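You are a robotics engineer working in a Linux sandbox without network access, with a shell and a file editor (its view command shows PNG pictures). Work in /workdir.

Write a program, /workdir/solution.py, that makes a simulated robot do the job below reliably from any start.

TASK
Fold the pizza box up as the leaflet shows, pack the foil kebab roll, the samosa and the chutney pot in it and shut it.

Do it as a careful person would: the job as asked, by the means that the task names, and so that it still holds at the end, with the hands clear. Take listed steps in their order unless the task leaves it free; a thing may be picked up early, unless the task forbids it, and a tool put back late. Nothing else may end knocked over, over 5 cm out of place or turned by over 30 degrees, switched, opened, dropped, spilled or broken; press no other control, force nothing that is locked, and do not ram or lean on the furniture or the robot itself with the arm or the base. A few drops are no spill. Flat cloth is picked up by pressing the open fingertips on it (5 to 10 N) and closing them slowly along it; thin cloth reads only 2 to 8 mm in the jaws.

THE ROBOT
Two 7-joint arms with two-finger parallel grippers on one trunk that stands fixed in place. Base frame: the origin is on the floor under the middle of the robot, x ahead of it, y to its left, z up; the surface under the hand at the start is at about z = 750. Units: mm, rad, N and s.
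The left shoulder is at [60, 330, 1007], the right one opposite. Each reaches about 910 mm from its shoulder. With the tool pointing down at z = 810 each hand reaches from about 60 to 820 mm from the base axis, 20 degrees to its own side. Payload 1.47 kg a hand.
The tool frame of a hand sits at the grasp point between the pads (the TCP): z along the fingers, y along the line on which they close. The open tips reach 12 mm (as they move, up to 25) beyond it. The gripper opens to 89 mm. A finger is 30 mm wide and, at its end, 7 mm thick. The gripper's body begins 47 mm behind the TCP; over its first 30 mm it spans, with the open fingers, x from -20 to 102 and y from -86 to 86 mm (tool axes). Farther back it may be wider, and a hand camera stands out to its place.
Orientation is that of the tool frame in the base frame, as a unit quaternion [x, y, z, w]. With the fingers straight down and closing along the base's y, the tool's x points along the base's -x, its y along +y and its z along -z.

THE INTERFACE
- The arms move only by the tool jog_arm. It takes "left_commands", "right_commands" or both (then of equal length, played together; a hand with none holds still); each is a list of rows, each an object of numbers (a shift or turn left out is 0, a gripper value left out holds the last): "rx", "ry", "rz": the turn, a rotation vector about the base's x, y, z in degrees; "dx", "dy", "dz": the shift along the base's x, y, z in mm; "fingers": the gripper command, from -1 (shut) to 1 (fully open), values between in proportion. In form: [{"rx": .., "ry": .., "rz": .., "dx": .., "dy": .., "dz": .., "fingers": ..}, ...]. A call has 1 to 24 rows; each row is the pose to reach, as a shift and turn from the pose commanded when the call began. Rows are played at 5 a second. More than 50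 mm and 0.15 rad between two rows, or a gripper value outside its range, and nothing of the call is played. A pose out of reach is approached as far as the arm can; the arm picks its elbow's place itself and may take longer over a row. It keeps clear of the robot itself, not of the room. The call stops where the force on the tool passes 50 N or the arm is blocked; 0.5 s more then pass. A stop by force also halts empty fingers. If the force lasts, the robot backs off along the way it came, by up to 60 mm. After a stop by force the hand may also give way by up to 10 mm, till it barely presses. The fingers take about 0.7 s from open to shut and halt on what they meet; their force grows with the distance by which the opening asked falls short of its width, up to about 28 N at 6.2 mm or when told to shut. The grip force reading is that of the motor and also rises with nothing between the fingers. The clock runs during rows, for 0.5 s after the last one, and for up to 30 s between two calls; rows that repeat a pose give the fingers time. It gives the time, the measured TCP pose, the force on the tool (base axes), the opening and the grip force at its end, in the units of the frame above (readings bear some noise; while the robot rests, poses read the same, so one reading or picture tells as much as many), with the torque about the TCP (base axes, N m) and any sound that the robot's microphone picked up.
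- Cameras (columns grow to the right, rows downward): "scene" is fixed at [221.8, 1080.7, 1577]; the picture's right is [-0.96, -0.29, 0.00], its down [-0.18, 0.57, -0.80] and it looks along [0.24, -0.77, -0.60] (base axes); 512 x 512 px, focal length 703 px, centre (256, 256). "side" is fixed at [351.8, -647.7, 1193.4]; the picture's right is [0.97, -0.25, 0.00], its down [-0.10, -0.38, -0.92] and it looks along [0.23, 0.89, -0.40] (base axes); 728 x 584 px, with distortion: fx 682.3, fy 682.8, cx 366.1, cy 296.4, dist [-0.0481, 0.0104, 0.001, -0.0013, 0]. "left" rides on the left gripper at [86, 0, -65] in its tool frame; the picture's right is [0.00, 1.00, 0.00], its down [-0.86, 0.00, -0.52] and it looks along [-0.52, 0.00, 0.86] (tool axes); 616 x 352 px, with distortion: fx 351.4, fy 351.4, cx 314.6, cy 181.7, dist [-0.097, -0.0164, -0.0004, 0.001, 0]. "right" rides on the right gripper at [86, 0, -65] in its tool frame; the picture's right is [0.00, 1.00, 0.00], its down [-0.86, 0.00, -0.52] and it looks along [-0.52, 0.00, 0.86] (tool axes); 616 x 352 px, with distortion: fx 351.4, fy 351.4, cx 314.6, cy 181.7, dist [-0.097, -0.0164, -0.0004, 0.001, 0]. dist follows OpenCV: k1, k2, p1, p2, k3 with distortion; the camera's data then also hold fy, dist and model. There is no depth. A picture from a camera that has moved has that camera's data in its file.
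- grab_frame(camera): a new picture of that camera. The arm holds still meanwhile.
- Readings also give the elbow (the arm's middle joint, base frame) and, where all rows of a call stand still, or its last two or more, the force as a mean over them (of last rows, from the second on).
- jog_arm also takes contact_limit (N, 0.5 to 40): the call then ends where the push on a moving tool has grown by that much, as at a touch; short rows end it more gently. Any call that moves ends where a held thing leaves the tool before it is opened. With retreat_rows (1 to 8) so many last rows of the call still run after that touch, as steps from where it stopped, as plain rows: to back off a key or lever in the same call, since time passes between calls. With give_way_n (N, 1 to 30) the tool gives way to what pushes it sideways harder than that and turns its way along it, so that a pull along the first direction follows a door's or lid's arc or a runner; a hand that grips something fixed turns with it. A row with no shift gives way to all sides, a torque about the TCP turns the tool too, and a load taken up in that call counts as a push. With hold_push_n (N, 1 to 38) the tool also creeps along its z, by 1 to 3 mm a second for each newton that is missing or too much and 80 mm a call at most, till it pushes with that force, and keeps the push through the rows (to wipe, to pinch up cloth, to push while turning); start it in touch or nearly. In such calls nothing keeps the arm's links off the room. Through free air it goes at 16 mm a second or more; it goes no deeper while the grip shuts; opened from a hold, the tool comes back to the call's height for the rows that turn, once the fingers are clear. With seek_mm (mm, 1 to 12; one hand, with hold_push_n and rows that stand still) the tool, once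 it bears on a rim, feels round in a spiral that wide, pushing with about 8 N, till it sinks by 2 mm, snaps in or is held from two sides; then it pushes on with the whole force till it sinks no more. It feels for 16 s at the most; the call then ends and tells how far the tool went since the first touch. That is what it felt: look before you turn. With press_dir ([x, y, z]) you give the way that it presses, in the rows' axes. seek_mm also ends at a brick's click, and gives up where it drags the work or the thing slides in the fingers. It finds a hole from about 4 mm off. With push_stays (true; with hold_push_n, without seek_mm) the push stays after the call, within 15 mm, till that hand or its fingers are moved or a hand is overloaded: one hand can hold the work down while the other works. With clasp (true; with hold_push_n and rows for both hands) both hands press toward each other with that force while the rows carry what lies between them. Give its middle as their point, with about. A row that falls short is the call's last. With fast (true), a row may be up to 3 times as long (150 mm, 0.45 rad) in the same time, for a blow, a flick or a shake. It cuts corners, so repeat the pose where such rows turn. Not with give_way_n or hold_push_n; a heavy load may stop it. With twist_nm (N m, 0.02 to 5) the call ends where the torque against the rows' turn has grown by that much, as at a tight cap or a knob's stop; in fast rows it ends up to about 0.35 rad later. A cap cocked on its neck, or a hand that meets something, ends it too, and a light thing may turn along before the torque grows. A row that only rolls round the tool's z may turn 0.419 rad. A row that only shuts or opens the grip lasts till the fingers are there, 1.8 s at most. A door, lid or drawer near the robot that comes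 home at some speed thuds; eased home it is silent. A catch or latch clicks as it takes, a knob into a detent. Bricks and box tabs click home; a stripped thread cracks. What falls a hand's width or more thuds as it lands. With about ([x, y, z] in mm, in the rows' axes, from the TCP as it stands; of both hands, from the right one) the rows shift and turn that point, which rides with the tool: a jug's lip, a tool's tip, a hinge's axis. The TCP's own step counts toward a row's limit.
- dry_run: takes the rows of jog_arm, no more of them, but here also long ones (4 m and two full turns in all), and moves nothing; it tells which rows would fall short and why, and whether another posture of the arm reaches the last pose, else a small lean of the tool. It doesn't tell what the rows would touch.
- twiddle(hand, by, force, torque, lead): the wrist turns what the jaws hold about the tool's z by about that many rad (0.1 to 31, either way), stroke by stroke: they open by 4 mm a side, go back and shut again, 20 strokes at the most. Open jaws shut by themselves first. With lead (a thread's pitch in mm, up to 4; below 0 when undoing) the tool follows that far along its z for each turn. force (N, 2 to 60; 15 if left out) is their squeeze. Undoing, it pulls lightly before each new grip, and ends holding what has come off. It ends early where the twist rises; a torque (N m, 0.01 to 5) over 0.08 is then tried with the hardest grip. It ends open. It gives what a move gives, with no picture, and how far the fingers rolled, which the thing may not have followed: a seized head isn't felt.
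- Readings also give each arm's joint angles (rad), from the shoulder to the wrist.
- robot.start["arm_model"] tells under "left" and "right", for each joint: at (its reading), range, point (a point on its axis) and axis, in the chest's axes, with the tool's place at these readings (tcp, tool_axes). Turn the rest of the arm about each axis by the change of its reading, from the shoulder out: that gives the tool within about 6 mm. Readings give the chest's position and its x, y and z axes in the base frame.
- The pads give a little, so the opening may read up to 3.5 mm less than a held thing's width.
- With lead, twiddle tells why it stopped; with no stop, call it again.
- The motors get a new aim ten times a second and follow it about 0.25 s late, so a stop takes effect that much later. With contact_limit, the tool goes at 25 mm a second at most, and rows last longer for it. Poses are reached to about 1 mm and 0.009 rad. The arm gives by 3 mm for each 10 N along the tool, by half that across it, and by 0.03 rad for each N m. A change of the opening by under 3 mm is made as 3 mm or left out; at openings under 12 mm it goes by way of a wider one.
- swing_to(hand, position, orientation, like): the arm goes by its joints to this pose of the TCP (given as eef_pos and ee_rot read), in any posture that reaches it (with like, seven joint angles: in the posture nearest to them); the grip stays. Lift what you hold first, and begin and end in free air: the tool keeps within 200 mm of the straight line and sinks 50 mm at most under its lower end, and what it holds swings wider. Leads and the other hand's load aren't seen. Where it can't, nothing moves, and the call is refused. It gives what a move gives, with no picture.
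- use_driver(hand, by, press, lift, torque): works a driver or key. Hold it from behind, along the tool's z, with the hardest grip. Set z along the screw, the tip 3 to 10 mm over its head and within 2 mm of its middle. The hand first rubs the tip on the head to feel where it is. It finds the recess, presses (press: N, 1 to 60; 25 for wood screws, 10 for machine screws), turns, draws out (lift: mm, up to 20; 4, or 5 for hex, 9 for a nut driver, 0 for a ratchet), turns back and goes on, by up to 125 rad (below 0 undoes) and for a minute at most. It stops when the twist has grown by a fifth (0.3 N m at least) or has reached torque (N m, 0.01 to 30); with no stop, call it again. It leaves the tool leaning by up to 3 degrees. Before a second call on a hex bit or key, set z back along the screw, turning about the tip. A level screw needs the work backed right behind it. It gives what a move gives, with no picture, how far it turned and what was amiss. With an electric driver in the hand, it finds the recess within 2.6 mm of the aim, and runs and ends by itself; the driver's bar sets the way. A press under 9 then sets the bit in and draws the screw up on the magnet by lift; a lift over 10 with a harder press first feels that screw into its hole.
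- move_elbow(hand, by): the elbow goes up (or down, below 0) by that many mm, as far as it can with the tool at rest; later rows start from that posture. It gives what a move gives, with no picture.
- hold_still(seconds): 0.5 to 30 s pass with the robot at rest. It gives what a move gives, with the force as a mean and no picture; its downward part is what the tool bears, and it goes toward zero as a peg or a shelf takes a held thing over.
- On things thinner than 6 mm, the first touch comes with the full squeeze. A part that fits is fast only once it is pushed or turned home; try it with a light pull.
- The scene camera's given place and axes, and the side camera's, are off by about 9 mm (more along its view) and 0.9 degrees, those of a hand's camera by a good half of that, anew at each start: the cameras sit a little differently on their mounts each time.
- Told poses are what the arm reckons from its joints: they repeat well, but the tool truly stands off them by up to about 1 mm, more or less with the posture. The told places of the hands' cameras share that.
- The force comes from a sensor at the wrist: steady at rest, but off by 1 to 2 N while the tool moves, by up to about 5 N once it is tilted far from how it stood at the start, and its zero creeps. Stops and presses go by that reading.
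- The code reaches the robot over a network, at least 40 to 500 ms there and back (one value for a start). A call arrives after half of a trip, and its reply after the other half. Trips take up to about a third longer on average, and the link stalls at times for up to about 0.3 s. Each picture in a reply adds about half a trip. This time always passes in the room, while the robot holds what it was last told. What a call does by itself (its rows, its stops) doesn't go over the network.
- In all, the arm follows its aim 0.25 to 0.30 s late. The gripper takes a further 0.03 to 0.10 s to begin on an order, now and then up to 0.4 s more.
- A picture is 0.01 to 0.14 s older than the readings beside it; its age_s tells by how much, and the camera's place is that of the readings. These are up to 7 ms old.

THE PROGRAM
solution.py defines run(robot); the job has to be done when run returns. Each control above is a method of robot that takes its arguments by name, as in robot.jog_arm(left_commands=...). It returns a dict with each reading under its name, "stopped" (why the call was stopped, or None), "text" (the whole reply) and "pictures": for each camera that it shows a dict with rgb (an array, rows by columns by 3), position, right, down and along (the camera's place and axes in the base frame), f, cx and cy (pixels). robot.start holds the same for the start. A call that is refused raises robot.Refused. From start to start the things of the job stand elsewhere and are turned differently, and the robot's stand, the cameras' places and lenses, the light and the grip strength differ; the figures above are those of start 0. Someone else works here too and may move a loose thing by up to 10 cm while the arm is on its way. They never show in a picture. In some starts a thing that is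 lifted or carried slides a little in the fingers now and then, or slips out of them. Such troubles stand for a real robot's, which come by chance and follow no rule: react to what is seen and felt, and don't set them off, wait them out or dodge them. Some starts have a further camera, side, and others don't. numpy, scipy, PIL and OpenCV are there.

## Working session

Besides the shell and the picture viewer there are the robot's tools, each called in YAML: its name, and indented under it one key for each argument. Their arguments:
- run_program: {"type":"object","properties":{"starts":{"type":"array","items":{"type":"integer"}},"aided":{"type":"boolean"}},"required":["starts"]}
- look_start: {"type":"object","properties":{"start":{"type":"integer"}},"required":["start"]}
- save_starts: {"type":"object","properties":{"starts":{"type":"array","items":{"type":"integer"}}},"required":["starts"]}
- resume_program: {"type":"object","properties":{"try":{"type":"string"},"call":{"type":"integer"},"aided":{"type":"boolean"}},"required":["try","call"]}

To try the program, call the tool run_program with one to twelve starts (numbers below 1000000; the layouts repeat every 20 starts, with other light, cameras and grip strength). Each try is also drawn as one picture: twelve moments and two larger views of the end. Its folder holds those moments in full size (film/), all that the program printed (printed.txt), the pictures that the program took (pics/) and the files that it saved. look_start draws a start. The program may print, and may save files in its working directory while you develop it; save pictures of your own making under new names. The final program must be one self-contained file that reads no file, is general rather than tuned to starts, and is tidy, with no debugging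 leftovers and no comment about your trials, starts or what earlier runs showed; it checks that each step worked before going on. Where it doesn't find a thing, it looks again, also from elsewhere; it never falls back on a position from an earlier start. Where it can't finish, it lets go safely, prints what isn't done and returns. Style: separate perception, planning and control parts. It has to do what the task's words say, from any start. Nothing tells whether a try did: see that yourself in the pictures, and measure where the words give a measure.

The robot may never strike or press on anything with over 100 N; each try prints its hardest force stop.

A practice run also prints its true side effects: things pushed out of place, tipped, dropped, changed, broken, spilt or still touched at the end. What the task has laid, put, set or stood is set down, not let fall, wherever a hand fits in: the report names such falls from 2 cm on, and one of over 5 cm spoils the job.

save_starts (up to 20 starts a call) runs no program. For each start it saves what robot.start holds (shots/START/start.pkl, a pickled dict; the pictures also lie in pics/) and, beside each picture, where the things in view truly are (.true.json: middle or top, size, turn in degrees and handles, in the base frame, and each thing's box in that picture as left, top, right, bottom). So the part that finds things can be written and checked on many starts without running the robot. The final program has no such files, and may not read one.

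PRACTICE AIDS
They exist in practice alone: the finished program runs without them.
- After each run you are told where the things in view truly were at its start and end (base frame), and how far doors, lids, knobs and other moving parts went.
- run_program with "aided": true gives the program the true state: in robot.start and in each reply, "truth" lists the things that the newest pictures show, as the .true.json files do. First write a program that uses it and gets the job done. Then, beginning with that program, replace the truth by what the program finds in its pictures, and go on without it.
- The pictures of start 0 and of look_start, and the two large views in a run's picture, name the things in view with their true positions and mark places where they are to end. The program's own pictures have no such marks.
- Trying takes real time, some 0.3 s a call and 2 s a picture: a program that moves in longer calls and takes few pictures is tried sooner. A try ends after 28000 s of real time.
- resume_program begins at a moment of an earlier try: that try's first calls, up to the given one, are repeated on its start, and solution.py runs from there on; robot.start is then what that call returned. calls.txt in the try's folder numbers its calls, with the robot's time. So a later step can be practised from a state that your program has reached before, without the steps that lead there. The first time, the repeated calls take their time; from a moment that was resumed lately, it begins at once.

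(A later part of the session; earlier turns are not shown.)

```bash
cd /workdir && cat src/30_perception.py src/35_table.py
```

```text
# ======================================================================================
# Perception
# ======================================================================================
# Colours are log ratios, (R/B, G*G/(R*B)), taken against the table's white: shade drops out.

CARD_COLOUR = vec(0.44, 0.11)


def log_colour(rgb):
    r, g, b = np.log(np.asarray(rgb, np.float32) + 1).transpose(2, 0, 1)
    return np.dstack([r - b, 2 * g - r - b])


def white_of(pictures):
    """The table's colour in a camera: the common colour that has the card's beside it."""
    bin_size, half = 0.01, 100
    rgb = np.vstack([cv2.GaussianBlur(picture["rgb"], (0, 0), 1.5) for picture in pictures])
    colours = log_colour(rgb)[rgb.max(2) > 60]
    edges = (np.arange(-half, half + 2) - 0.5) * bin_size
    counts = ndimage.gaussian_filter(np.histogram2d(*colours.T, bins=(edges, edges))[0], 2)
    paired = counts * ndimage.shift(ndimage.maximum_filter(counts, 5), -CARD_COLOUR / bin_size, order=1)
    return (np.array(np.unravel_index(paired.argmax(), paired.shape)) - half) * bin_size


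def sample(image, pixels, outside="constant"):
    """An image's values at (column, row) places."""
    flat = pixels.reshape(-1, 2)
    values = ndimage.map_coordinates(image, [flat[:, 1], flat[:, 0]], output=np.float32, order=1, mode=outside)
    return values.reshape(pixels.shape[:-1])


@dataclass
class Camera:
    """A hand camera: its white, and how far it sits off its told place (3 in mm, 3 in degrees)."""
    white: np.ndarray
    offset: np.ndarray = field(default_factory=lambda: np.zeros(6))


class View:
    """One picture, freed of lens distortion and sorted into card, not card and unseen."""

    MARGIN = (32, 16)

    def __init__(self, picture, camera, gap, other_arm):
        self.camera = camera
        self.told = vec(*picture["position"]), np.column_stack([picture[k] for k in ("right", "down", "along")])
        self.focal = vec(picture["f"], picture.get("fy", picture["f"]))
        self.centre = vec(picture["cx"], picture["cy"]) + self.MARGIN
        height, width = picture["rgb"].shape[:2]
        self.shape = height + 2 * self.MARGIN[1], width + 2 * self.MARGIN[0]
        maps = cv2.initUndistortRectifyMap(
            self.matrix(self.centre - self.MARGIN), vec(*picture.get("dist", np.zeros(5))), None,
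            self.matrix(self.centre), self.shape[::-1], cv2.CV_32FC1)
        rgb = cv2.remap(np.float32(picture["rgb"]), *maps, cv2.INTER_LINEAR, borderMode=cv2.BORDER_REPLICATE)
        framed = (maps[0] > 1) & (maps[0] < width - 2) & (maps[1] > 1) & (maps[1] < height - 2)
        self.seen = np.float32(framed & ~self.robot_mask(gap, other_arm))
        self.light = np.log(rgb.mean(2) + 1)
        self.colour = log_colour(cv2.GaussianBlur(rgb, (0, 0), 0.7)) - np.float32(camera.white)
        self.warmth = rgb[..., 0] - rgb[..., 2] * np.float32(np.exp(camera.white[0]))
        warm, green = self.colour.transpose(2, 0, 1)
        share = warm / CARD_COLOUR[0]
        off_hue = np.abs(cv2.GaussianBlur(green - share * CARD_COLOUR[1], (0, 0), 1.0))
        self.card = np.float32(np.clip(share, 0, 1) * np.clip((0.2 - off_hue) / 0.08, 0, 1)
                               * np.clip((2.2 - share) / 0.4, 0, 1) * (rgb.max(2) > 22))
        self.evidence = (2 * self.card - 1) * self.seen

    def matrix(self, centre):
        return np.array([[self.focal[0], 0, centre[0]], [0, self.focal[1], centre[1]], [0, 0, 1]])

    def place(self, offset=None):
        offset = self.camera.offset if offset is None else offset
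        position, axes = self.told
        return position + axes @ offset[:3], axes @ Rotation.from_rotvec(offset[3:], degrees=True).as_matrix()

    def project(self, points, offset=None):
        position, axes = self.place(offset)
        local = (points - position) @ axes
        return self.centre + self.focal * local[..., :2] / np.maximum(local[..., 2:], 5)

    def paint(self, outlines):
        """A mask of the pixels that polygons in space cover."""
        mask = np.zeros(self.shape, np.uint8)
        for outline in outlines:
            cv2.fillPoly(mask, [np.int32(np.round(self.project(outline) * 8))], 1, shift=3)
        return mask

    def robot_mask(self, gap, other_arm):
        """The pixels taken by the hand's own fingers and by the other arm, given as spheres."""
        mask = np.zeros(self.shape, np.uint8)
        position, axes = self.told
        tool = axes @ CAMERA_AXES.T
        for block in finger_blocks(gap, grow=3.5):
            pixels = self.project(position + (block - CAMERA_PLACE) @ tool.T)
            cv2.fillConvexPoly(mask, cv2.convexHull(np.int32(pixels)), 1)
        for *centre, radius in other_arm:
            ball = centre + radius * BALL
            if ((ball - position) @ axes[:, 2]).min() > 20:
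                cv2.fillConvexPoly(mask, cv2.convexHull(np.int32(self.project(ball))), 1)
        return mask > 0

    def silhouette(self, box):
        outlines = []
        for name, (axes, shift) in box.frames().items():
            rim = PANELS[name].outline @ axes.T + shift
            outlines += [rim + axes[:, 2] * CARD / 2, rim - axes[:, 2] * CARD / 2]
        return self.paint(outlines)

    def match(self, box):
        """Card pixels less other pixels within the box's silhouette."""
        return float((self.evidence * self.silhouette(box)).sum())

    def edges(self, box, span):
        """Look across the box's silhouette, span pixels either way, for where the card ends."""
        covered = np.float32(self.silhouette(box))
        found = []
        for index, (name, (axes, shift)) in enumerate(box.frames().items()):
            panel = PANELS[name]
            faces = np.stack([panel.rim + UP * CARD / 2, panel.rim - UP * CARD / 2])
            pixels = self.project(faces @ axes.T + shift)
            tangents = self.project((faces[0] + np.cross(UP, panel.rim_normals)) @ axes.T + shift) - pixels[0]
            across = tangents[:, ::-1] * [1, -1] / (np.linalg.norm(tangents, axis=1)[:, None] + 1e-9)
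            for normals in (across, -across):
                outer = ((pixels * normals).sum(2).argmax(0), np.arange(len(normals)))
                probes = pixels[outer][:, None] + normals[:, None] * vec(-4, -2, 1.5, 3, 5)[:, None]
                cover = sample(covered, probes)
                keep = (cover[:, :2].min(1) > 0.5) & (cover[:, 2:].max(1) < 0.5)
                keep &= sample(self.seen, probes).min(1) > 0.9
                found.append(np.column_stack([np.full(len(keep), index), faces[outer], pixels[outer], normals])[keep])
        found = np.vstack(found)
        pixels, normals = found[:, 4:6], found[:, 6:]
        steps = np.arange(-span - 4, span + 4.1, 0.5)
        lines = pixels[:, None] + normals[:, None] * steps[:, None]
        kernel = np.r_[np.ones(7), 0, -np.ones(7)] / 7
        fall = ndimage.correlate1d(sample(self.card, lines), kernel)
        fall *= ndimage.minimum_filter1d(sample(self.seen, lines), len(kernel)) > 0.9
        best = (fall * (1 - 0.3 * np.abs(steps) / span))[:, 8:-8].argmax(1) + 8
        rows = np.arange(len(best))
        warmth = sample(self.warmth, lines)[rows[:, None], best[:, None] + np.arange(-8, 8)]
        high, low = warmth[:, :3].mean(1), warmth[:, -3:].mean(1)
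        share = ((warmth[:, 3:-3] - low[:, None]) / np.maximum(high - low, 1)[:, None]).sum(1)
        fine = np.clip((share - 5.5) * 0.5, -2, 2)
        return Edges(found[:, 0].astype(int), found[:, 1:4], normals,
                     (pixels * normals).sum(1) + steps[best] + fine, fall[rows, best] > 0.45)


@dataclass
class Edges:
    """Silhouette points: their panel and flat place, and where along its normal each was seen."""
    panel: np.ndarray
    flat: np.ndarray
    normal: np.ndarray
    seen_at: np.ndarray
    found: np.ndarray

    def misses(self, view, frames, offset=None):
        axes, shifts = (np.array(part)[self.panel] for part in zip(*frames.values()))
        pixels = view.project(np.einsum("nij,nj->ni", axes, self.flat) + shifts, offset)
        return (pixels * self.normal).sum(1) - self.seen_at


def fit_box(views, box, creases=(), calibrate=False, spans=(12, 8, 5, 3)):
    """Fit the box's place and the named creases, and at wish the cameras' offsets, to the views.

    Gives the box and the share of its silhouette that lies on an edge of card.
    """
    cameras = list({id(view.camera): view.camera for view in views}.values()) if calibrate else []
    prior = np.r_[box.x, box.y, box.yaw, [box.fold(name) for name in creases], np.zeros(6 * len(cameras))]
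    spread = np.r_[10, 10, 3, [1.5] * len(creases), [2, 2, 2, 0.2, 0.2, 0.2] * len(cameras)]

    def unpack(values):
        for camera, offset in zip(cameras, values[3 + len(creases):].reshape(-1, 6)):
            camera.offset = offset
        return Box(*values[:3], {**box.folds, **dict(zip(creases, values[3:]))})

    def misses(values):
        frames = unpack(values).frames()
        return np.concatenate([e.misses(view, frames) for e, view in zip(edges, views)])

    values = prior.copy()
    for span in spans:
        edges = [view.edges(unpack(values), span) for view in views]
        found = np.concatenate([e.found for e in edges])
        for scale in (span / 2, span / 3, span / 4):
            miss = misses(values)
            slopes = np.column_stack([(misses(values + step) - miss) / 0.01 for step in 0.01 * np.eye(len(values))])
            weighted = slopes.T * found / (1 + (miss / scale) ** 2) ** 2
            values = values - np.linalg.solve(weighted @ slopes + np.diag(spread ** -2.0),
                                              weighted @ miss + (values - prior) / spread ** 2)
    on_edge = found & (np.abs(misses(values)) < 1.5)
    return unpack(values), on_edge.sum() / max(len(on_edge), 40)


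def read_fold(views, box, name):
    """The crease's angle that suits the views best; among like ones, the nearest to the box's own."""
    angles = box.fold(name) + np.arange(-150, 60, 6)
    angles = angles[angles > (-70 if "ear" in name else -4)]
    matches = np.array([sum(view.match(box.folded({name: angle})) for view in views) for angle in angles])
    return float(angles[np.argmax(matches - 6 * np.abs(angles - box.fold(name)))])


class Chart:
    """A grid over the table, rows along x and columns along y."""

    def __init__(self, low, high, cell):
        self.low, self.cell = vec(*low), cell
        self.xy = np.dstack(np.meshgrid(*(np.arange(a, b, cell) for a, b in zip(low, high)), indexing="ij"))
        self.shape = self.xy.shape[:2]

    def points(self, height):
        return np.dstack([self.xy, np.full(self.shape, TABLE + height)])

    def of(self, view, image, height=0.0):
        """An image of a view, laid out on the level plane at this height."""
        pixels = np.float32(view.project(self.points(height)))
        return cv2.remap(image, pixels[..., 0], pixels[..., 1], cv2.INTER_LINEAR)

    def read(self, values, points):
        return sample(values, (points[..., 1::-1] - self.low[::-1]) / self.cell, "nearest")


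def search_box(views, box):
    """The place, anywhere before the robot, at which the box's shape covers most card."""
    cell, reach, layer = 6, 66, 20
    chart = Chart((-250, -850), (1300, 900), cell)
    shape = np.vstack(list(replace(box, x=0, y=0, yaw=0).points("face").values())) - UP * TABLE
    levels = np.round(shape[:, 2] / layer).astype(int)
    evidence = {}
    for level in set(levels):
        count = sum(chart.of(view, view.seen, level * layer) for view in views)
        evidence[level] = sum(chart.of(view, view.evidence, level * layer) for view in views) / np.maximum(count, 1)
    best, most = box, -np.inf
    for yaw in box.yaw + np.arange(-60, 61, 3):
        cells = np.clip(np.round((shape @ turn(UP, yaw).T)[:, :2] / cell).astype(int) + reach, 0, 2 * reach)
        score = 0
        for level, layer_evidence in evidence.items():
            stamp = np.zeros((2 * reach + 1,) * 2, np.float32)
            np.add.at(stamp, tuple(cells[levels == level].T), 1)
            score = score + cv2.matchTemplate(layer_evidence, stamp, cv2.TM_CCORR)
        if score.max() > most:
            row, column = np.unravel_index(score.argmax(), score.shape)
            x, y = chart.xy[row + reach, column + reach]
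            best, most = replace(box, x=x, y=y, yaw=yaw), score.max()
    return best


def median_of(layers):
    """The median over charts of several views, in which NaN stands for unseen."""
    return np.ma.median(np.ma.masked_invalid(layers), axis=0).filled(0)


def ramp(values, low, high):
    return np.clip((values - low) / (high - low), 0, 1)


def detail(image, fine, coarse):
    return cv2.GaussianBlur(image, (0, 0), fine) - cv2.GaussianBlur(image, (0, 0), coarse)


class Table:
    """Where the table ends toward the robot, and where things stand on it."""

    def __init__(self, views, box, foods):
        self.chart = chart = Chart((150, -600), (950, 800), 2.5)
        clear = [view.seen * (cv2.dilate(view.silhouette(box), np.ones((13, 13))) == 0) for view in views]
        unseen = np.where([chart.of(view, mask) > 0.99 for view, mask in zip(views, clear)], 0, np.nan)

        def layers(images):
            return np.array([chart.of(view, np.float32(image)) for view, image in zip(views, images)]) + unseen

        warm, green = (median_of(layers([view.colour[..., k] for view in views])) for k in (0, 1))
        tint = cv2.GaussianBlur(np.hypot(warm, green), (0, 0), 1)
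        self.edge = self.near_edge(np.where(np.isnan(unseen).all(0), 0, np.where(tint < 0.05, 1, -1)))
        # What stands up from the table lies elsewhere on its plane in each view; its veins do not.
        patterns = layers([detail(view.light, 1, 4) for view in views])
        parallax = cv2.GaussianBlur(median_of(np.abs(patterns - median_of(patterns))), (0, 0), 2.5)
        taken = ((tint > 0.22) | (parallax > 0.016)) & (chart.xy[..., 0] > self.edge + 20)
        taken = ndimage.binary_opening(taken, iterations=2)
        for food in foods:
            taken &= np.linalg.norm(chart.xy[..., None, :] - food.spine()[:, :2], axis=-1).min(-1) > 55
        self.to_clutter = np.float32(ndimage.distance_transform_edt(~taken) * chart.cell)
        for food in foods:
            taken |= inside(food.outline(), chart.xy)
        self.to_things = np.float32(ndimage.distance_transform_edt(~taken) * chart.cell)

    def near_edge(self, bare):
        """The x at which bare table sets in."""
        share = bare.sum(1) / np.maximum(np.abs(bare).sum(1), 40)
        rise = ndimage.correlate1d(share, np.r_[-np.ones(10), np.ones(10)], mode="nearest")
        return float(self.chart.xy[rise[:len(rise) // 2].argmax(), 0, 0])


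def foil_look(chart, view, height):
    light = chart.of(view, view.light, height)
    crinkle = cv2.GaussianBlur(np.abs(detail(light, 1 / chart.cell, 4 / chart.cell)), (0, 0), 2.5 / chart.cell)
    tint = np.linalg.norm(cv2.GaussianBlur(chart.of(view, view.colour, height), (0, 0), 2 / chart.cell), axis=2)
    return ramp(crinkle, 0.015, 0.05) * ramp(tint, 0.26, 0.16)


def pastry_look(chart, view, height):
    warm, green = chart.of(view, view.colour, height).transpose(2, 0, 1)
    return ramp(warm, 0.66, 0.84) * ramp(green, 0.1, 0.2)


def pot_look(chart, view, height):
    warm, green = chart.of(view, view.colour, height).transpose(2, 0, 1)
    return ramp(green - 0.5 * np.abs(warm), 0.06, 0.13) * ramp(warm, -0.15, -0.05)


def rounded(corners, radius):
    """The outline of a polygon grown by a radius."""
    rim = np.array([corner + radius * vec(cos(a), sin(a), 0) for corner in corners for a in range(0, 360, 15)])
    return rim[cv2.convexHull(np.float32(rim[:, :2]), returnPoints=False)[:, 0]]


@dataclass
class Kind:
    """A sort of food. It is gripped along its own y, where it has the given width."""
    name: str
    outline: np.ndarray
    width: float
    period: float       # the turn after which it looks the same
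    grip_step: float    # the turn between two ways to grip it
    look: object
    look_height: float
    squeeze: float
    berth: tuple        # its place in the box


FOOD_HEIGHT = 29.0
KINDS = (
    Kind("foil kebab roll", rounded(block((-44, 44), (-9, 9), [0]), 9), 36, 180, 180, foil_look, 24, 3.0, (38, 20)),
    Kind("samosa", rounded(block((-22, 22), [-12.7], [0]).tolist() + [(0, 25.4, 0)], 5.5), 49, 120, 60,
         pastry_look, 14, 3.0, (-35, 45)),
    Kind("chutney pot", rounded([(0, 0, 0)], 25.5), 51, 15, 30, pot_look, 26, 5.0, (-35, -25)),
)


@dataclass
class Food:
    kind: Kind
    centre: np.ndarray
    yaw: float
    score: float = 1.0

    def outline(self):
        return self.centre + self.kind.outline @ turn(UP, self.yaw).T

    def cloud(self):
        rim = along_outline(self.outline(), 6)[0]
        return np.vstack([rim, (rim + self.centre) / 2]) + UP * FOOD_HEIGHT

    def spine(self):
        half = max(0, np.ptp(self.kind.outline[:, 0]) - self.kind.width) / 2
        return self.centre + np.outer([-half, 0, half], turn(UP, self.yaw)[:, 0])


def find_food(kind, views, low, high, cell):
    """The place between two corners that looks most like the food, with bare surroundings."""
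    margin = 76
    chart = Chart(np.subtract(low, margin), np.add(high, margin), cell)
    seen = [chart.of(view, cv2.erode(view.seen, np.ones((5, 5))), kind.look_height) for view in views]
    look = sum(kind.look(chart, view, kind.look_height) * mask for view, mask in zip(views, seen))
    look = np.float32(look / np.maximum(sum(seen), 1))
    reach = int(margin / cell) - 1
    best = Food(kind, vec(0, 0, TABLE), 0, -1)
    for yaw in np.arange(0, kind.period, 15 if kind.period <= 15 else 1.5 * cell):
        body = np.zeros((2 * reach + 1,) * 2, np.uint8)
        corners = (kind.outline @ turn(UP, yaw).T)[:, 1::-1] / cell + reach
        cv2.fillConvexPoly(body, np.int32(np.round(corners * 8)), 1, shift=3)
        away = ndimage.distance_transform_edt(body == 0) * cell
        ring = (away > 2) & (away < 14)
        score = cv2.matchTemplate(look, np.float32(body / body.sum() - ring / ring.sum()), cv2.TM_CCORR)
        if score.max() > best.score:
            row, column = np.unravel_index(score.argmax(), score.shape)
            best = Food(kind, vec(*chart.xy[row + reach, column + reach], TABLE), float(yaw), float(score.max()))
    return best
```

```bash
cd /workdir && cat src/40_planning.py src/50_control.py
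```

```text
# ======================================================================================
# Planning
# ======================================================================================

HOVER, FOOD_HOVER = 170.0, 150.0      # the fingertips' heights for looks at the box and at a food


@dataclass
class Spot:
    """A place for a hand's fingertips in the box's frame; edge picks a side of the blade."""
    hand: str
    tip: tuple
    heading: float
    lean: float = 0.0
    edge: float = 0.0

    def pose(self, box, gap=0.0):
        axes = pointing_down(box.yaw + self.heading, self.lean)
        return tcp_for(box.at(self.tip), axes, gap, self.edge), axes

    def at_height(self, height):
        return replace(self, tip=(*self.tip[:2], height))


def pin_spot(hand, x, y, lean=25):
    """Where a hand pins the card down, leaning to its own side to leave the other hand room."""
    return Spot(hand, (x, y, CARD), 90 * SIDE[hand], lean, BLADE)


@dataclass
class Fold:
    """A flap that one hand folds, at a place along its crease, while the other pins the card.

    The pin pushes toward the flap by `brace` of its force. Card springs back, so the flap is
    folded to `over` in order to stay at about `rest`.
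    """
    name: str
    along: float
    pin: Spot
    brace: float
    over: float
    rest: float

    @property
    def panel(self):
        return PANELS[self.name]

    @property
    def crease(self):
        outward = np.abs(self.panel.outward)
        return self.panel.crease * outward + (X + Y - outward) * self.along

    def spot(self, outward, height=0.0):
        tip = self.crease + outward * self.panel.outward + height * UP
        return Spot(OTHER[self.pin.hand], tip, bearing(*self.panel.outward[:2]), edge=-BLADE)

    def spots(self):
        return [self.pin, self.spot(self.panel.length + 6), self.spot(-self.panel.length, 60)]


SIDES = (Fold("left side", -5, pin_spot("left", 20, 5), 0.15, 159, 93),
         Fold("right side", 5, pin_spot("right", -20, -5), 0.15, 159, 93))
# The wings are left leaning outward: pressing on the side walls, they are what keeps the lid shut.
LID_FLAPS = (Fold("right wing", 260, pin_spot("right", -15, 245), 0.28, 98, 49),
             Fold("flap", 0, pin_spot("right", 0, 225), 0.28, 168, 100),
             Fold("left wing", 260, pin_spot("right", 15, 245), 0.28, 98, 49))
END_PINS = {"back": pin_spot("right", 0, -30, 20), "front": pin_spot("left", 0, 20, 18)}
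FRONT = Fold("front wall", 0, END_PINS["front"], 0, 90, 90)
FRONT_LENGTH = 111.0
LID_PIN = pin_spot("right", -20, 10, 8)
LID_LENGTH = FLAP_HINGE - LID_HINGE
SHUTTING = ((38, 0), (50, 0), (62, 0), (72, 3), (80, 8), (85, 14), (88, 22), (89, 32), (89, 42),
            (89, 52), (89, 62), (89, 72), (89, 79))      # the back wall's and the lid's folds


def ear_spot(side, end, angle, clear=0.0):
    """Where a finger stands against the outer face of an ear that is turned by this angle."""
    along, outward = vec(-sin(angle), cos(angle)), vec(cos(angle), sin(angle))
    x, y = vec(94, EAR_HINGE) + 37 * along + (np.abs(outward) @ (14, BLADE) + CARD / 2 + clear) * outward
    sx, sy = -SIDE[side], 1 if end == "back" else -1
    return Spot(OTHER[END_PINS[end].hand], (sx * x, sy * y, 9), 90 * sy)


def wall_spot(height=20.0):
    """Where the left hand grips the left wall to slide the box about."""
    return Spot("left", (-SIDE_HINGE, 0, height), -90)


def lid_point(back, lid, along, under):
    """A point along the lid and off its inner face, in the box's frame."""
    hinge = vec(0, END_HINGE + (LID_HINGE - END_HINGE) * cos(back), CARD / 2 + (LID_HINGE - END_HINGE) * sin(back))
    return hinge + turn(X, back + lid) @ vec(0, along, under)


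def wing_spot(back, out=0.0, off=0.0):
    """Where the left hand holds the right wing as the back wall stands at this angle."""
    lean = back - 38
    tip = lid_point(back, 0, 95, 20.5) + out * X - off * pointing_down(-90, lean)[:, 2]
    return Spot("left", tip + 86 * X, -90, lean)


def clasp_spot(hand, back, lid, half_width, lift=0.0):
    """Where a finger bears on its wing from outside: the left hand's on the far one."""
    tip = lid_point(back, lid, 140, 15) + vec(SIDE[hand] * half_width, 0, lift)
    return Spot(hand, tip, 0 if hand == "left" else 180, 12, -BLADE)


def stage_spots(stage):
    """The hands' outermost places in one stage of the work."""
    if stage == "tray":
        ears = [ear_spot(side, end, angle, 8) for side in HANDS for end in END_PINS for angle in (-60, 0, 60)]
        return [*SIDES[1].spots(), *END_PINS.values(), *ears, FRONT.spot(FRONT_LENGTH + 6)]
    if stage == "lid":
        return [*(spot for fold in LID_FLAPS for spot in fold.spots()), LID_PIN, wing_spot(0), wing_spot(76)]
    return [clasp_spot(hand, *folds) for hand in HANDS for folds in ((26, 0, 128), (89, 20, 86), (89, 79, 105))]


def over(value, limit, scale):
    return np.maximum(0, (value - limit) / scale) ** 2


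@dataclass
class Grip:
    """A hand's hold on a food: the point on the table under the grip, and the tool's axes."""
    hand: str
    point: np.ndarray
    axes: np.ndarray

    def pose(self, gap, lift=0.0, back=0.0):
        """The pose with the lower finger just over the table, lifted, and drawn back along the fingers."""
        low = 3.5 + np.abs(self.axes[2, :2]) @ (BLADE, gap / 2 + 7)
        middle = self.point + UP * (FOOD_HEIGHT / 2 + lift)
        tip = middle + self.axes[:, 2] * ((low - FOOD_HEIGHT / 2) / self.axes[2, 2] - back)
        return tcp_for(tip, self.axes, gap), self.axes


def solid(points):
    """A search tree of the points and of all that lies under them."""
    layers = [points[points[:, 2] - drop > TABLE + 8] - drop * UP for drop in range(0, 240, 8)]
    return cKDTree(np.unique(np.round(np.vstack(layers) / 4), axis=0) * 4)


class Planner:
    """Chooses where on the table the box is worked on, and how the foods are gripped."""

    def __init__(self, arms, table):
        self.arms, self.table = arms, table

    def free(self, points):
        return self.table.chart.read(self.table.to_things, points)

    def stretch(self, hand, position, axes):
        """The cost of a tool pose at the edge of the arm's reach or close to an arm's foot."""
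        away = position - 247 * axes[:, 2] - self.arms[hand].shoulder
        axial = away @ axes[:, 2]
        wrist = np.hypot(axial, np.sqrt((away ** 2).sum(-1) - axial ** 2) - 76)
        cost = over(wrist, 580, 40) + over(wrist, 625, 4) + over(-wrist, -210, 20)
        for part, arm in itertools.product((vec(110, 0, -76), vec(0, 0, -150)), self.arms.values()):
            cost += over(-np.linalg.norm((position + axes @ part - arm.shoulder)[..., :2], axis=-1), -150, 20)
        return cost

    def card_cost(self, box, shifts):
        """The cost of the box, moved by each of the shifts, touching things or leaving the table."""
        rim = np.vstack(list(box.points("rim").values()))[::3]
        rim = rim[rim[:, 2] < TABLE + 60]
        nearest = box.at(PANELS["base"].corners)[:, 0].min() + shifts[:, 0]
        return over(-self.free(rim + shifts[:, None]).min(1), -18, 7) + over(self.table.edge + 12, nearest, 5)

    def place_cost(self, box, spots, shifts):
        cost = self.card_cost(box, shifts) + (box.yaw / 30) ** 2 + over(box.x + shifts[:, 0], self.table.edge + 110, 50)
        reach, crowd, overhang = [], [], [0 * cost]
        for spot in spots:
            position, axes = spot.pose(box)
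            reach.append(self.stretch(spot.hand, position + shifts, axes))
            if spot.tip[2] < 45:
                crowd.append(over(-self.free(position + 24 * axes[:, 2] + shifts), -38, 8))
                camera = position + axes @ vec(92, 0, -62) + shifts
                overhang.append(over(-self.table.chart.read(self.table.to_clutter, camera), -80, 80))
        return cost + np.max(reach, 0) + np.max(crowd + [0 * cost], 0) + np.sum(overhang, 0)

    def place(self, box, spots):
        """The box at the best place for a stage; where it is, if that is nearly as good."""
        shifts = block(self.table.edge + np.arange(100, 220, 8), np.arange(-260, 300, 8), [0])
        best, least = box, self.place_cost(box, spots, np.zeros((1, 3)))[0] - 0.6
        for yaw in range(0, 25, 4):
            costs = self.place_cost(replace(box, x=0, y=0, yaw=yaw), spots, shifts)
            if costs.min() < least:
                x, y, _ = shifts[costs.argmin()]
                best, least = replace(box, x=x, y=y, yaw=yaw), costs.min()
        return best

    def route(self, box, goal):
        """Places of the box on a way to the goal that keeps it clear of the things."""
        start, end = vec(box.x, box.y, box.yaw), vec(goal.x, goal.y, goal.yaw)

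        def way(via):
            return [Box(*place, box.folds) for a, b in ((start, via), (via, end)) for place in np.linspace(a, b, 6)[1:]]

        def cost(via):
            near = sum(self.card_cost(place, np.zeros((1, 3)))[0] for place in way(via))
            return near + 0.02 * (norm((via - start) * [1, 1, 4]) + norm((end - via) * [1, 1, 4]))

        vias = [start + (end - start) * shares + aside
                for shares in block((0, 0.5, 1), (0, 0.5, 1), (0, 0.5, 1)) for aside in (0, 40 * Y)]
        return way(min(vias, key=cost))

    def grip_cost(self, grip, gap, obstacles):
        position, axes = grip.pose(gap)
        points = position + hand_points(gap) @ axes.T
        clearance = obstacles.query(points, distance_upper_bound=20)[0].min()
        clutter = self.table.chart.read(self.table.to_clutter, points).min()
        return (self.stretch(grip.hand, position, axes) / 3 + over(-clearance, -12, 4) + over(-clutter, -25, 20)
                + (axes[2, 1] / 0.22) ** 2 + (axes[2, 0] / 0.6) ** 2)

    def grips(self, food):
        """The ways to grip a food, with the hand upright or leaning toward the robot."""
        for hand, heading in itertools.product(HANDS, food.yaw + np.arange(0, 360, food.kind.grip_step)):
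            across = turn(UP, heading)[:, 1]
            spread = (food.outline() - food.centre) @ across
            point = food.centre + across * (spread.min() + spread.max()) / 2
            yield Grip(hand, point, pointing_down(heading))
            for lean, way in itertools.product(range(4, 33, 4), (X, food.centre - self.arms[hand].shoulder)):
                yield Grip(hand, point, turn(np.cross(way, UP), lean) @ pointing_down(heading))

    def transfer(self, food, box, others, like=None):
        """The grip with which to take a food, and the one in which that sets it down in the box."""
        kind = food.kind
        obstacles = solid(np.vstack([box.cloud(), *(other.cloud() for other in others)]))

        def take_cost(grip):
            changed = like is not None and (grip.hand != like.hand or norm(turn_between(grip.axes, like.axes)) > 0.28)
            return self.grip_cost(grip, kind.width + 20, obstacles) + 2 * changed

        takes = sorted(((take_cost(grip), grip) for grip in self.grips(food)), key=lambda pair: pair[0])
        turns = wrap(box.yaw + 90 - food.yaw + np.arange(0, 360, 180 if kind.period == 180 else 30))
        best, least = None, 30
        for cost, take in takes[:60]:
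            arm = self.arms[take.hand]
            joints = arm.posture(*take.pose(kind.width)) if cost < least else None
            if joints is None or arm.posture(*take.pose(kind.width, back=FOOD_HOVER)) is None:
                continue
            for angle in turns[np.abs(turns) <= 120]:
                spin = turn(UP, angle)
                put = Grip(take.hand, box.at((*kind.berth, CARD)) + spin @ (take.point - food.centre), spin @ take.axes)
                total = cost + self.grip_cost(put, kind.width + 12, obstacles) + (angle / 180) ** 2
                ends = arm.posture(*put.pose(kind.width)) if total < least else None
                if ends is not None and abs(ends[6] - joints[6]) < 2.8:
                    best, least = (take, put), total
        if best is None:
            raise Setback(f"there is no way to grip the {kind.name}")
        return best

# ======================================================================================
# Control
# ======================================================================================

class Rig:
    """The two arms: their readings, their commanded poses and the plain moves."""

    MOST_ROWS, MOST_TURN = 24, 0.13
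    CLEAR = TABLE + 190
    PARKING = {"left": vec(330, 330, 1080), "right": vec(330, -270, 1080)}

    def __init__(self, robot):
        self.robot = robot
        self.reading = robot.start
        self.arms = {hand: Arm(hand, robot.start) for hand in HANDS}
        self.aim = {hand: self.pose(hand) for hand in HANDS}
        self.pressing = {}
        self.clicks = 0
        self.laden = False

    def pose(self, hand):
        return vec(*self.reading[f"{hand}_eef_pos"]), Rotation.from_quat(self.reading[f"{hand}_ee_rot"]).as_matrix()

    def force(self, hand):
        return vec(*self.reading[f"{hand}_ft_force"])

    def gap(self, hand):
        return self.reading[f"{hand}_finger_gap"]

    def squeeze(self, hand):
        return self.reading[f"{hand}_gripper_force"]

    def joints(self, hand):
        return vec(*self.reading[f"{hand}_joint angles"])

    def outward(self, hand):
        """The level way from the shoulder. As the joints give, a push down skids this way, and the reverse."""
        return unit((self.aim[hand][0] - self.arms[hand].shoulder) * [1, 1, 0])

    def call(self, control, **arguments):
        try:
            return getattr(self.robot, control)(**arguments)
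        except self.robot.Refused as refusal:
            raise Setback(f"{control} was refused: {refusal}") from None

    def act(self, control, **arguments):
        self.reading = self.call(control, **arguments)
        self.clicks += self.reading["text"].count("click")

    def wait(self, seconds):
        self.act("hold_still", seconds=seconds)

    def picture(self, hand):
        return self.call("grab_frame", camera=hand)["pictures"][hand]

    def play(self, rows, gap=None, **options):
        """Play {hand: [pose, ...]}, one pose a row."""
        done, total = 0, len(next(iter(rows.values())))
        while done < total:
            part = {hand: poses[done:done + self.MOST_ROWS] for hand, poses in rows.items()}
            commands = {f"{hand}_commands": [self.row(hand, pose, gap) for pose in poses]
                        for hand, poses in part.items()}
            self.act("jog_arm", **commands, **options)
            stopped, short = self.reading["stopped"], "out of reach" in self.reading["text"]
            for hand, poses in part.items():
                self.aim[hand] = self.pose(hand) if stopped or short else poses[-1]
                if short and norm(self.pose(hand)[0] - poses[-1][0]) > 10:
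                    raise Setback(f"the {hand} hand fell short of its aim")
            if not stopped:
                done += self.MOST_ROWS
            elif "left the tool" in stopped and not self.laden:
                hand, poses = next(iter(part.items()))
                done += int(np.argmin([norm(pose[0] - self.aim[hand][0]) for pose in poses]))
            else:
                self.pressing.clear()
                self.aim = {hand: self.pose(hand) for hand in HANDS}
                raise Setback(stopped)

    def row(self, hand, pose, gap):
        position, axes = self.aim[hand]
        values = np.r_[pose[0] - position, np.degrees(turn_between(axes, pose[1]))]
        row = dict(zip(("dx", "dy", "dz", "rx", "ry", "rz"), map(float, values)))
        if gap is not None:
            row["fingers"] = float(np.clip(2 * gap / OPEN - 1, -1, 1))
        return row

    def move_both(self, paths, step=40, gap=None, **options):
        """Go straight from pose to pose along {hand: [pose, ...]}, at most step mm a row."""
        rows = {hand: [] for hand in paths}
        last = {hand: self.aim[hand] for hand in paths}
        for stage in zip(*paths.values()):
            legs = {hand: (pose[0] - last[hand][0], turn_between(last[hand][1], pose[1]))
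                    for hand, pose in zip(paths, stage)}
            count = int(max(max(norm(shift) / step, norm(spin) / self.MOST_TURN) for shift, spin in legs.values())) + 1
            for hand, (shift, spin) in legs.items():
                position, axes = last[hand]
                rows[hand] += [(position + shift * k, Rotation.from_rotvec(spin * k).as_matrix() @ axes)
                               for k in np.arange(1, count + 1) / count]
                last[hand] = rows[hand][-1]
        self.play(rows, gap, **options)

    def move(self, hand, *poses, step=40, gap=None, **options):
        self.move_both({hand: poses}, step, gap, **options)

    def lower(self, hand, pose, way=UP):
        """Come in on a pose from the given way, and stop at any touch over the last stretch."""
        position, axes = pose
        height = (self.aim[hand][0] - position) @ way / (way @ way)
        self.move(hand, (position + way * height, axes), (position + way * min(height, 90), axes))
        self.move(hand, pose, step=15, contact_limit=7)

    def shift(self, hand, by, step=40, gap=None):
        position, axes = self.aim[hand]
        self.move(hand, (position + by, axes), step=step, gap=gap)

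    def set_gap(self, hand, gap):
        self.play({hand: [self.aim[hand]]}, gap)

    def grip_card(self, hand):
        self.set_gap(hand, 0)
        if not 1.2 < self.gap(hand) < 6:
            raise Setback("the card is not in the fingers")

    def let_go(self, hand):
        if self.gap(hand) > 1.2:
            self.set_gap(hand, self.gap(hand) + 14)

    def rise(self, hand, height, gap=None):
        if self.aim[hand][0][2] < height - 1:
            self.shift(hand, UP * (height - self.aim[hand][0][2]), gap=gap)

    def swing(self, hand, pose):
        """Go by the joints to a pose, arriving in a posture with room to work."""
        joints = self.arms[hand].posture(*pose)
        if joints is None:
            raise Setback(f"the {hand} hand cannot reach {pose[0].round()}")
        self.act("swing_to", hand=hand, position=pose[0].tolist(), like=joints.tolist(),
                 orientation=Rotation.from_matrix(pose[1]).as_quat().tolist())
        self.aim[hand] = self.pose(hand)
        if self.reading["stopped"]:
            raise Setback(self.reading["stopped"])

    def park(self, hand):
        if norm(self.aim[hand][0] - self.PARKING[hand]) > 20:
            self.rise(hand, self.CLEAR)
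            self.swing(hand, (self.PARKING[hand], pointing_down(90 * SIDE[hand])))

    def bring(self, poses):
        """Bring the given hands to their poses in free air, and park a hand that has none."""
        for hand in HANDS:
            self.rise(hand, self.CLEAR)
        if max(map(self.gap, HANDS)) > 1:
            self.play({hand: [self.aim[hand]] for hand in HANDS}, 0)
        for hand in HANDS:
            if hand not in poses or len(poses) > 1:
                self.park(hand)
        for hand, pose in poses.items():
            self.swing(hand, pose)

    def pin(self, hand, force, bias=(0, 0, 0)):
        """Press down with the fingertips and keep pressing while the other hand works."""
        way = unit(-UP - 0.5 * self.outward(hand) + bias)
        self.pressing[hand] = way
        self.play({hand: [self.aim[hand]] * 10}, hold_push_n=float(min(38, -force * way[2])),
                  push_stays=True, press_dir=way.tolist())

    def unpin(self, hand):
        way = self.pressing.pop(hand, None)
        if way is not None:
            position, axes = self.aim[hand]
            self.move(hand, (position - way * 22, axes), (position - way * 22 + UP * 20, axes), step=7.5)
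            self.aim[hand] = self.pose(hand)
```

```bash
cd /workdir && cat src/52_watch.py src/55_skills.py
```

```text
class Watch:
    """What is known of the box, the foods and the table, and the looks that keep it up to date."""

    # For the left and the right hand: the TCP's x, y and z, the heading and the lean.
    LOOKOUTS = (((310, 230, 1120, 160, 0), (310, -190, 1120, -160, 0)),
                ((640, 200, 1090, 0, -25), (640, -110, 1090, 0, -25)),
                ((520, 330, 1090, 90, 0), (520, -230, 1090, -90, 0)))
    FOOD_AREA = (300, -420), (900, 520)
    SURE, LIKE = 0.62, 0.35     # the least share of outline on edges, and the least score of a food

    def __init__(self, rig):
        self.rig = rig
        self.cameras = {}
        self.box = Box()
        self.loose = []         # the creases whose angles are read from the pictures
        self.foods = {}
        self.table = None

    def shot(self, hand, picture=None):
        other = OTHER[hand]
        arm = self.rig.arms[other].spheres(self.rig.joints(other))
        return hand, picture or self.rig.picture(hand), self.rig.gap(hand), arm

    def view(self, hand, picture, gap, other_arm):
        return View(picture, self.cameras[hand], gap, other_arm)

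    def views(self, *hands):
        return [self.view(*self.shot(hand)) for hand in hands]

    def look_round(self):
        shots = []
        for hand in HANDS:
            self.rig.rise(hand, self.rig.CLEAR)
        self.rig.play({hand: [self.rig.aim[hand]] for hand in HANDS}, 0)
        for pair in self.LOOKOUTS:
            for hand, (*position, heading, lean) in zip(HANDS, pair):
                self.rig.swing(hand, (vec(*position), pointing_down(heading, lean)))
            shots += [self.shot(hand) for hand in HANDS]
        return shots

    def survey(self):
        """Find the flat blank, trim the cameras on it, and chart the foods and the table."""
        shots = [self.shot(hand) for hand in HANDS] + self.look_round()
        self.cameras = {hand: Camera(white_of([shot[1] for shot in shots if shot[0] == hand])) for hand in HANDS}
        views = [self.view(*shot) for shot in shots]
        self.box, sureness = fit_box(views, search_box(views, Box()), calibrate=True, spans=(16, 12, 8, 5, 3, 3))
        if sureness < 0.75:
            raise Setback("the blank was not found")
        self.chart(views)

    def chart(self, views):
        found = [find_food(kind, views, *self.FOOD_AREA, 2.5) for kind in KINDS]
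        self.foods.update({food.kind.name: food for food in found if food.score > self.LIKE})
        self.table = Table(views, self.box, list(self.foods.values()))

    def find_again(self):
        """Look from all round for the box and the foods."""
        views = [self.view(*shot) for shot in self.look_round()]
        self.follow(views, doubt=self.loose)
        self.chart(views)

    def follow(self, views, doubt=()):
        """Fit the box to new views, reading afresh the creases in doubt; gives how far it has moved."""
        box, sureness = fit_box(views, self.box, self.loose)
        if sureness < self.SURE:
            other = fit_box(views, search_box(views, self.box), self.loose)
            box, sureness = max((box, sureness), other, key=lambda fit: sum(view.match(fit[0]) for view in views))
        if doubt:
            for name in doubt:
                box = box.folded({name: read_fold(views, box, name)})
            box, sureness = fit_box(views, box, self.loose)
        if sureness < self.SURE - 0.15:
            raise Setback("the box was not made out")
        moved, self.box = box.apart(self.box), box
        return moved

    def expect(self, folds):
        self.box = self.box.folded(folds)
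        self.loose += [name for name in folds if name not in self.loose]

    def lock(self, folds):
        self.box = self.box.folded(folds)
        self.loose = [name for name in self.loose if name not in folds]

    def spot_food(self, kind, hand, near, radius):
        """The food, if the hand's camera shows it within the radius of a point."""
        food = find_food(kind, self.views(hand), near[:2] - radius, near[:2] + radius, 1.5)
        return food if food.score > self.LIKE else None


class Finger:
    """A shut hand at work on the box, in a frame with x along its heading and z up from the table."""

    def __init__(self, rig, box, origin):
        self.rig, self.hand = rig, origin.hand
        self.origin, self.tool = origin.pose(box)
        self.frame = turn(UP, box.yaw + origin.heading)
        self.zero = np.zeros(3)

    @property
    def tip(self):
        return (self.rig.pose(self.hand)[0] - self.origin) @ self.frame

    @property
    def aim(self):
        return (self.rig.aim[self.hand][0] - self.origin) @ self.frame

    @property
    def force(self):
        return (self.rig.force(self.hand) - self.zero) @ self.frame

    def pose_at(self, point):
        return self.origin + self.frame @ point, self.tool

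    def go(self, *points, step=40):
        self.rig.move(self.hand, *map(self.pose_at, points), step=step)

    def lower(self, point):
        """Come down on a point from above, and take the force there for zero."""
        self.rig.lower(self.hand, self.pose_at(point))
        self.zero = self.rig.force(self.hand)

    def loading(self, force, angle):
        """The shift that brings the push on the end of a flap at this angle to the given force."""
        along = vec(cos(angle), 0, sin(angle))
        return -along * (force - self.force @ along) / 2.2 + Y * self.force[1] / 3

    def prise(self, end, radius, angles, push=20):
        """Lift a flat flap by friction on its end, so that it stays up a little, and get under it.

        Gives where the flap's end and the table were felt, less where they were expected.
        """
        self.go((end + 6, 0, -1), step=2)
        for _ in range(3):
            if self.force[2] > 2 or self.tip[2] < -1:
                break
            self.go(self.aim - 1.5 * UP)
        floor = self.tip[2]
        self.go((end - 3, 0, self.aim[2]), step=4)
        for _ in range(4):
            if self.force[0] > push - 5:
                break
            shift = self.loading(push - 1, 0)
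            sink = 0.33 * (self.frame @ shift) @ self.rig.outward(self.hand)
            self.go(self.aim + shift + UP * (sink + (self.force[2] - 2) / 3), step=3)
        felt = self.tip[0]
        if abs(felt - end) > 7:
            raise Setback("the flap's end was not where it was seen")

        def arc_to(angle, force):
            now = np.degrees(np.arcsin(np.clip((self.tip[2] - floor) / radius, 0, 1)))
            unweight = UP * max(0, self.force[2]) / 3 * (now < 2)
            arc = radius * vec(cos(angle) - cos(now), 0, sin(angle) - sin(now))
            return self.aim + arc + self.loading(force, now) + unweight

        for angle in angles:
            self.go(arc_to(angle, push), step=3.5)
            if self.force[0] < 4:
                raise Setback("the finger slipped off the flap's end")
        self.go(arc_to(17, 4), step=5)
        self.go((felt + 5, 0, self.tip[2]), (felt + 5, 0, floor + 1.5), (felt - 4, 0, floor + 1.5), step=6)
        return vec(felt - end, 0, floor)

    def push_over(self, crease, length, over):
        """From under a flap's end, fold it to an angle, dwell there and ease it back."""
        self.go(*(crease + vec(length * cos(a) + 1.5 * sin(a) - 4, 0, length * (sin(a) - sin(14)) + 1.5)
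                  for a in (30, 45, 60)), step=5)
        if self.force[0] < 1.5:
            raise Setback("the flap did not come up with the finger")
        hinge, radius = crease + UP * CARD / 2, length - 7

        def behind(angle):
            return hinge + turn(-Y, angle) @ vec(radius, 0, -CARD / 2)

        if over < 110:
            self.go(behind(over) - 3 * UP, step=9)
            self.go(behind(75) - 3 * UP, behind(45), behind(45) + 10 * X, step=7)
            return
        self.go(behind(90) - 3 * UP, *map(behind, (105, 120, 135)), step=9)
        for _ in range(14):
            arm = self.tip - hinge
            angle = bearing(arm[0], arm[2]) + 1.4
            if norm(self.force) > 24 or angle > over - 1:
                break
            along, _, onward = turn(-Y, angle).T
            outward = np.clip(self.force @ along / 3 + (radius - np.hypot(arm[0], arm[2])) / 2, -2, 2)
            ahead = np.clip(1.1 * (over - angle), 2, 5.5)
            self.go(self.aim + onward * ahead + along * outward + Y * self.force[1] / 3, step=3)
        self.rig.wait(2.5)
        self.go(*map(behind, (135, 120, 105)), step=8)
        self.go(behind(90), behind(75), step=2.5)
        self.go(crease + vec(18, 0, length + 15))

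    def stand_front_up(self, crease):
        """From under the inner wall's end, raise the front wall and tip the inner wall over it."""
        radius = FRONT_LENGTH - 6
        for angle in (16, 24, 33, 43, 55, 68, 82):
            if angle > 16:
                wanted = np.interp(angle, (20, 45, 70), (4.5, 3.5, 3))
                radius += np.clip(0.6 * (self.force[0] - wanted), -2, 3) * cos(angle)
            self.go(crease + vec(radius * cos(angle), 0, radius * sin(angle) - 13), step=6)
        self.go(*(crease + vec(-2 - 42 * sin(a), 0, 56 + 42 * cos(a)) for a in (30, 45, 60, 75)), step=6)
        if self.force[2] < 1.5:
            raise Setback("the front wall did not come up with the finger")


class WallRoller:
    """The right hand rolling the inner wall over the ears and working its tabs into their slots."""

    HAND = "right"
    OUTER = ((90, -104), (105, -102), (120, -99), (135, -98.5), (150, -98), (165, -98), (175, -98))

    def __init__(self, rig, box, zero):
        self.rig, self.box, self.zero = rig, box, zero

    def jaws(self, outer, inner, height, step=5):
        """Put the fingers' faces at two values of the box's y."""
        gap = max(inner - outer, 0)
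        pose = Spot(self.HAND, (0, (outer + inner) / 2, height), 0).pose(self.box, gap)
        self.rig.move(self.HAND, pose, step=step, gap=gap)

    def relax(self, down):
        """Give way to the forces on the shut jaws, but for a push down."""
        position, axes = self.rig.aim[self.HAND]
        give = (self.rig.force(self.HAND) - self.zero - down * UP) / (4, 4, 3)
        self.rig.play({self.HAND: [(position + give, axes)]}, 0)

    def rock(self, angles, finger, down):
        """Tilt the shut jaws, angle by angle, about the tip of the outer (-1) or inner (1) finger."""
        for angle in angles:
            position, axes = self.rig.aim[self.HAND]
            pivot = position + 25 * axes[:, 2] + finger * self.box.axes[:, 1] * self.rig.gap(self.HAND) / 2
            tilt = turn(self.box.axes[:, 0], angle)
            self.rig.play({self.HAND: [(pivot + tilt @ (position - pivot), tilt @ axes)]}, 0)
            self.relax(down)

    def roll(self):
        """With one finger on the inner wall, open the other behind the front wall and close on both."""
        self.jaws(-56.5, -56.5, 68, 40)
        self.jaws(-80, -56.5, 68, 40)
        self.jaws(-104, -54, 66, 40)
        for angle, outer in self.OUTER:
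            inner = -90 + 38 * sin(angle) - 1.5 * cos(angle)
            self.jaws(outer, inner, 56 + 38 * cos(angle) + 1.5 * sin(angle) - (6.4 if angle > 110 else 0))
        self.rig.set_gap(self.HAND, 0)
        if not 5 < self.rig.gap(self.HAND) < 27:
            raise Setback("the inner wall did not roll over")

    def latch(self):
        """Rock the tabs over the base and back until both have clicked home."""
        clicks = self.rig.clicks
        for _ in range(3):
            self.relax(2)
        for _ in range(3):
            self.rock((4, 4, 4, -4, -4, -4), -1, 2)
            self.rig.wait(2)
            self.rock((-4, -4, -4, 4, 4, 4), 1, 6)
            if self.rig.clicks >= clicks + 2:
                break

    def press_home(self):
        """Let go and press the wall's top down with a finger; gives the height at which it ends."""
        self.rig.set_gap(self.HAND, 25)
        self.rig.shift(self.HAND, 50 * UP)
        self.rig.set_gap(self.HAND, 0)
        finger = Finger(self.rig, self.box, Spot(self.HAND, (0, -90, 0), 0))
        finger.lower((0, 0, 62))
        for _ in range(8):
            finger.go(finger.aim - 3.5 * UP)
            if finger.force[2] > 29:
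                break
        height = finger.tip[2]
        finger.go((0, 0, 70), step=10)
        return height


class FoodHandler:
    """One hand taking a food up with a light squeeze and setting it down."""

    def __init__(self, rig, hand, kind):
        self.rig, self.hand, self.kind = rig, hand, kind
        self.gap = kind.width

    def check_hold(self):
        if self.rig.squeeze(self.hand) < 0.8:
            raise Setback(f"the {self.kind.name} is not in the fingers")

    def pick(self, take):
        rig, hand, width = self.rig, self.hand, self.kind.width
        rig.move(hand, take.pose(width + 20, back=55), gap=width + 20)
        rig.move(hand, take.pose(width + 20), step=6, contact_limit=4)
        rig.move(hand, take.pose(width + 6), gap=width + 6)
        # The jaws make no step under 3 mm, so each finer one starts from a little wider.
        for self.gap in width + 1 - 1.1 * np.arange(10):
            rig.set_gap(hand, self.gap + 4.5)
            rig.set_gap(hand, self.gap)
            if rig.squeeze(hand) > self.kind.squeeze:
                break
        self.check_hold()
        rig.laden = True

    def set_down(self, take, put):
        rig, hand, width = self.rig, self.hand, self.kind.width + 6
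        rig.move(hand, take.pose(width, back=15), take.pose(width, lift=75, back=15), step=15)
        self.check_hold()
        rig.move(hand, put.pose(width, lift=90), step=25)
        rig.move(hand, put.pose(width, lift=14), step=12, contact_limit=4)
        self.check_hold()
        rig.laden = False
        zero = rig.force(hand)
        for lift in np.arange(11.5, -2, -2.5):
            rig.move(hand, put.pose(width, lift=lift))
            if (rig.force(hand) - zero)[2] > 1.8:
                break
        rig.set_gap(hand, width + 6)
        rig.move(hand, put.pose(width, lift=lift, back=40), step=12)
        rig.move(hand, put.pose(width, lift=FOOD_HOVER - 55, back=55))
        rig.set_gap(hand, 0)
```

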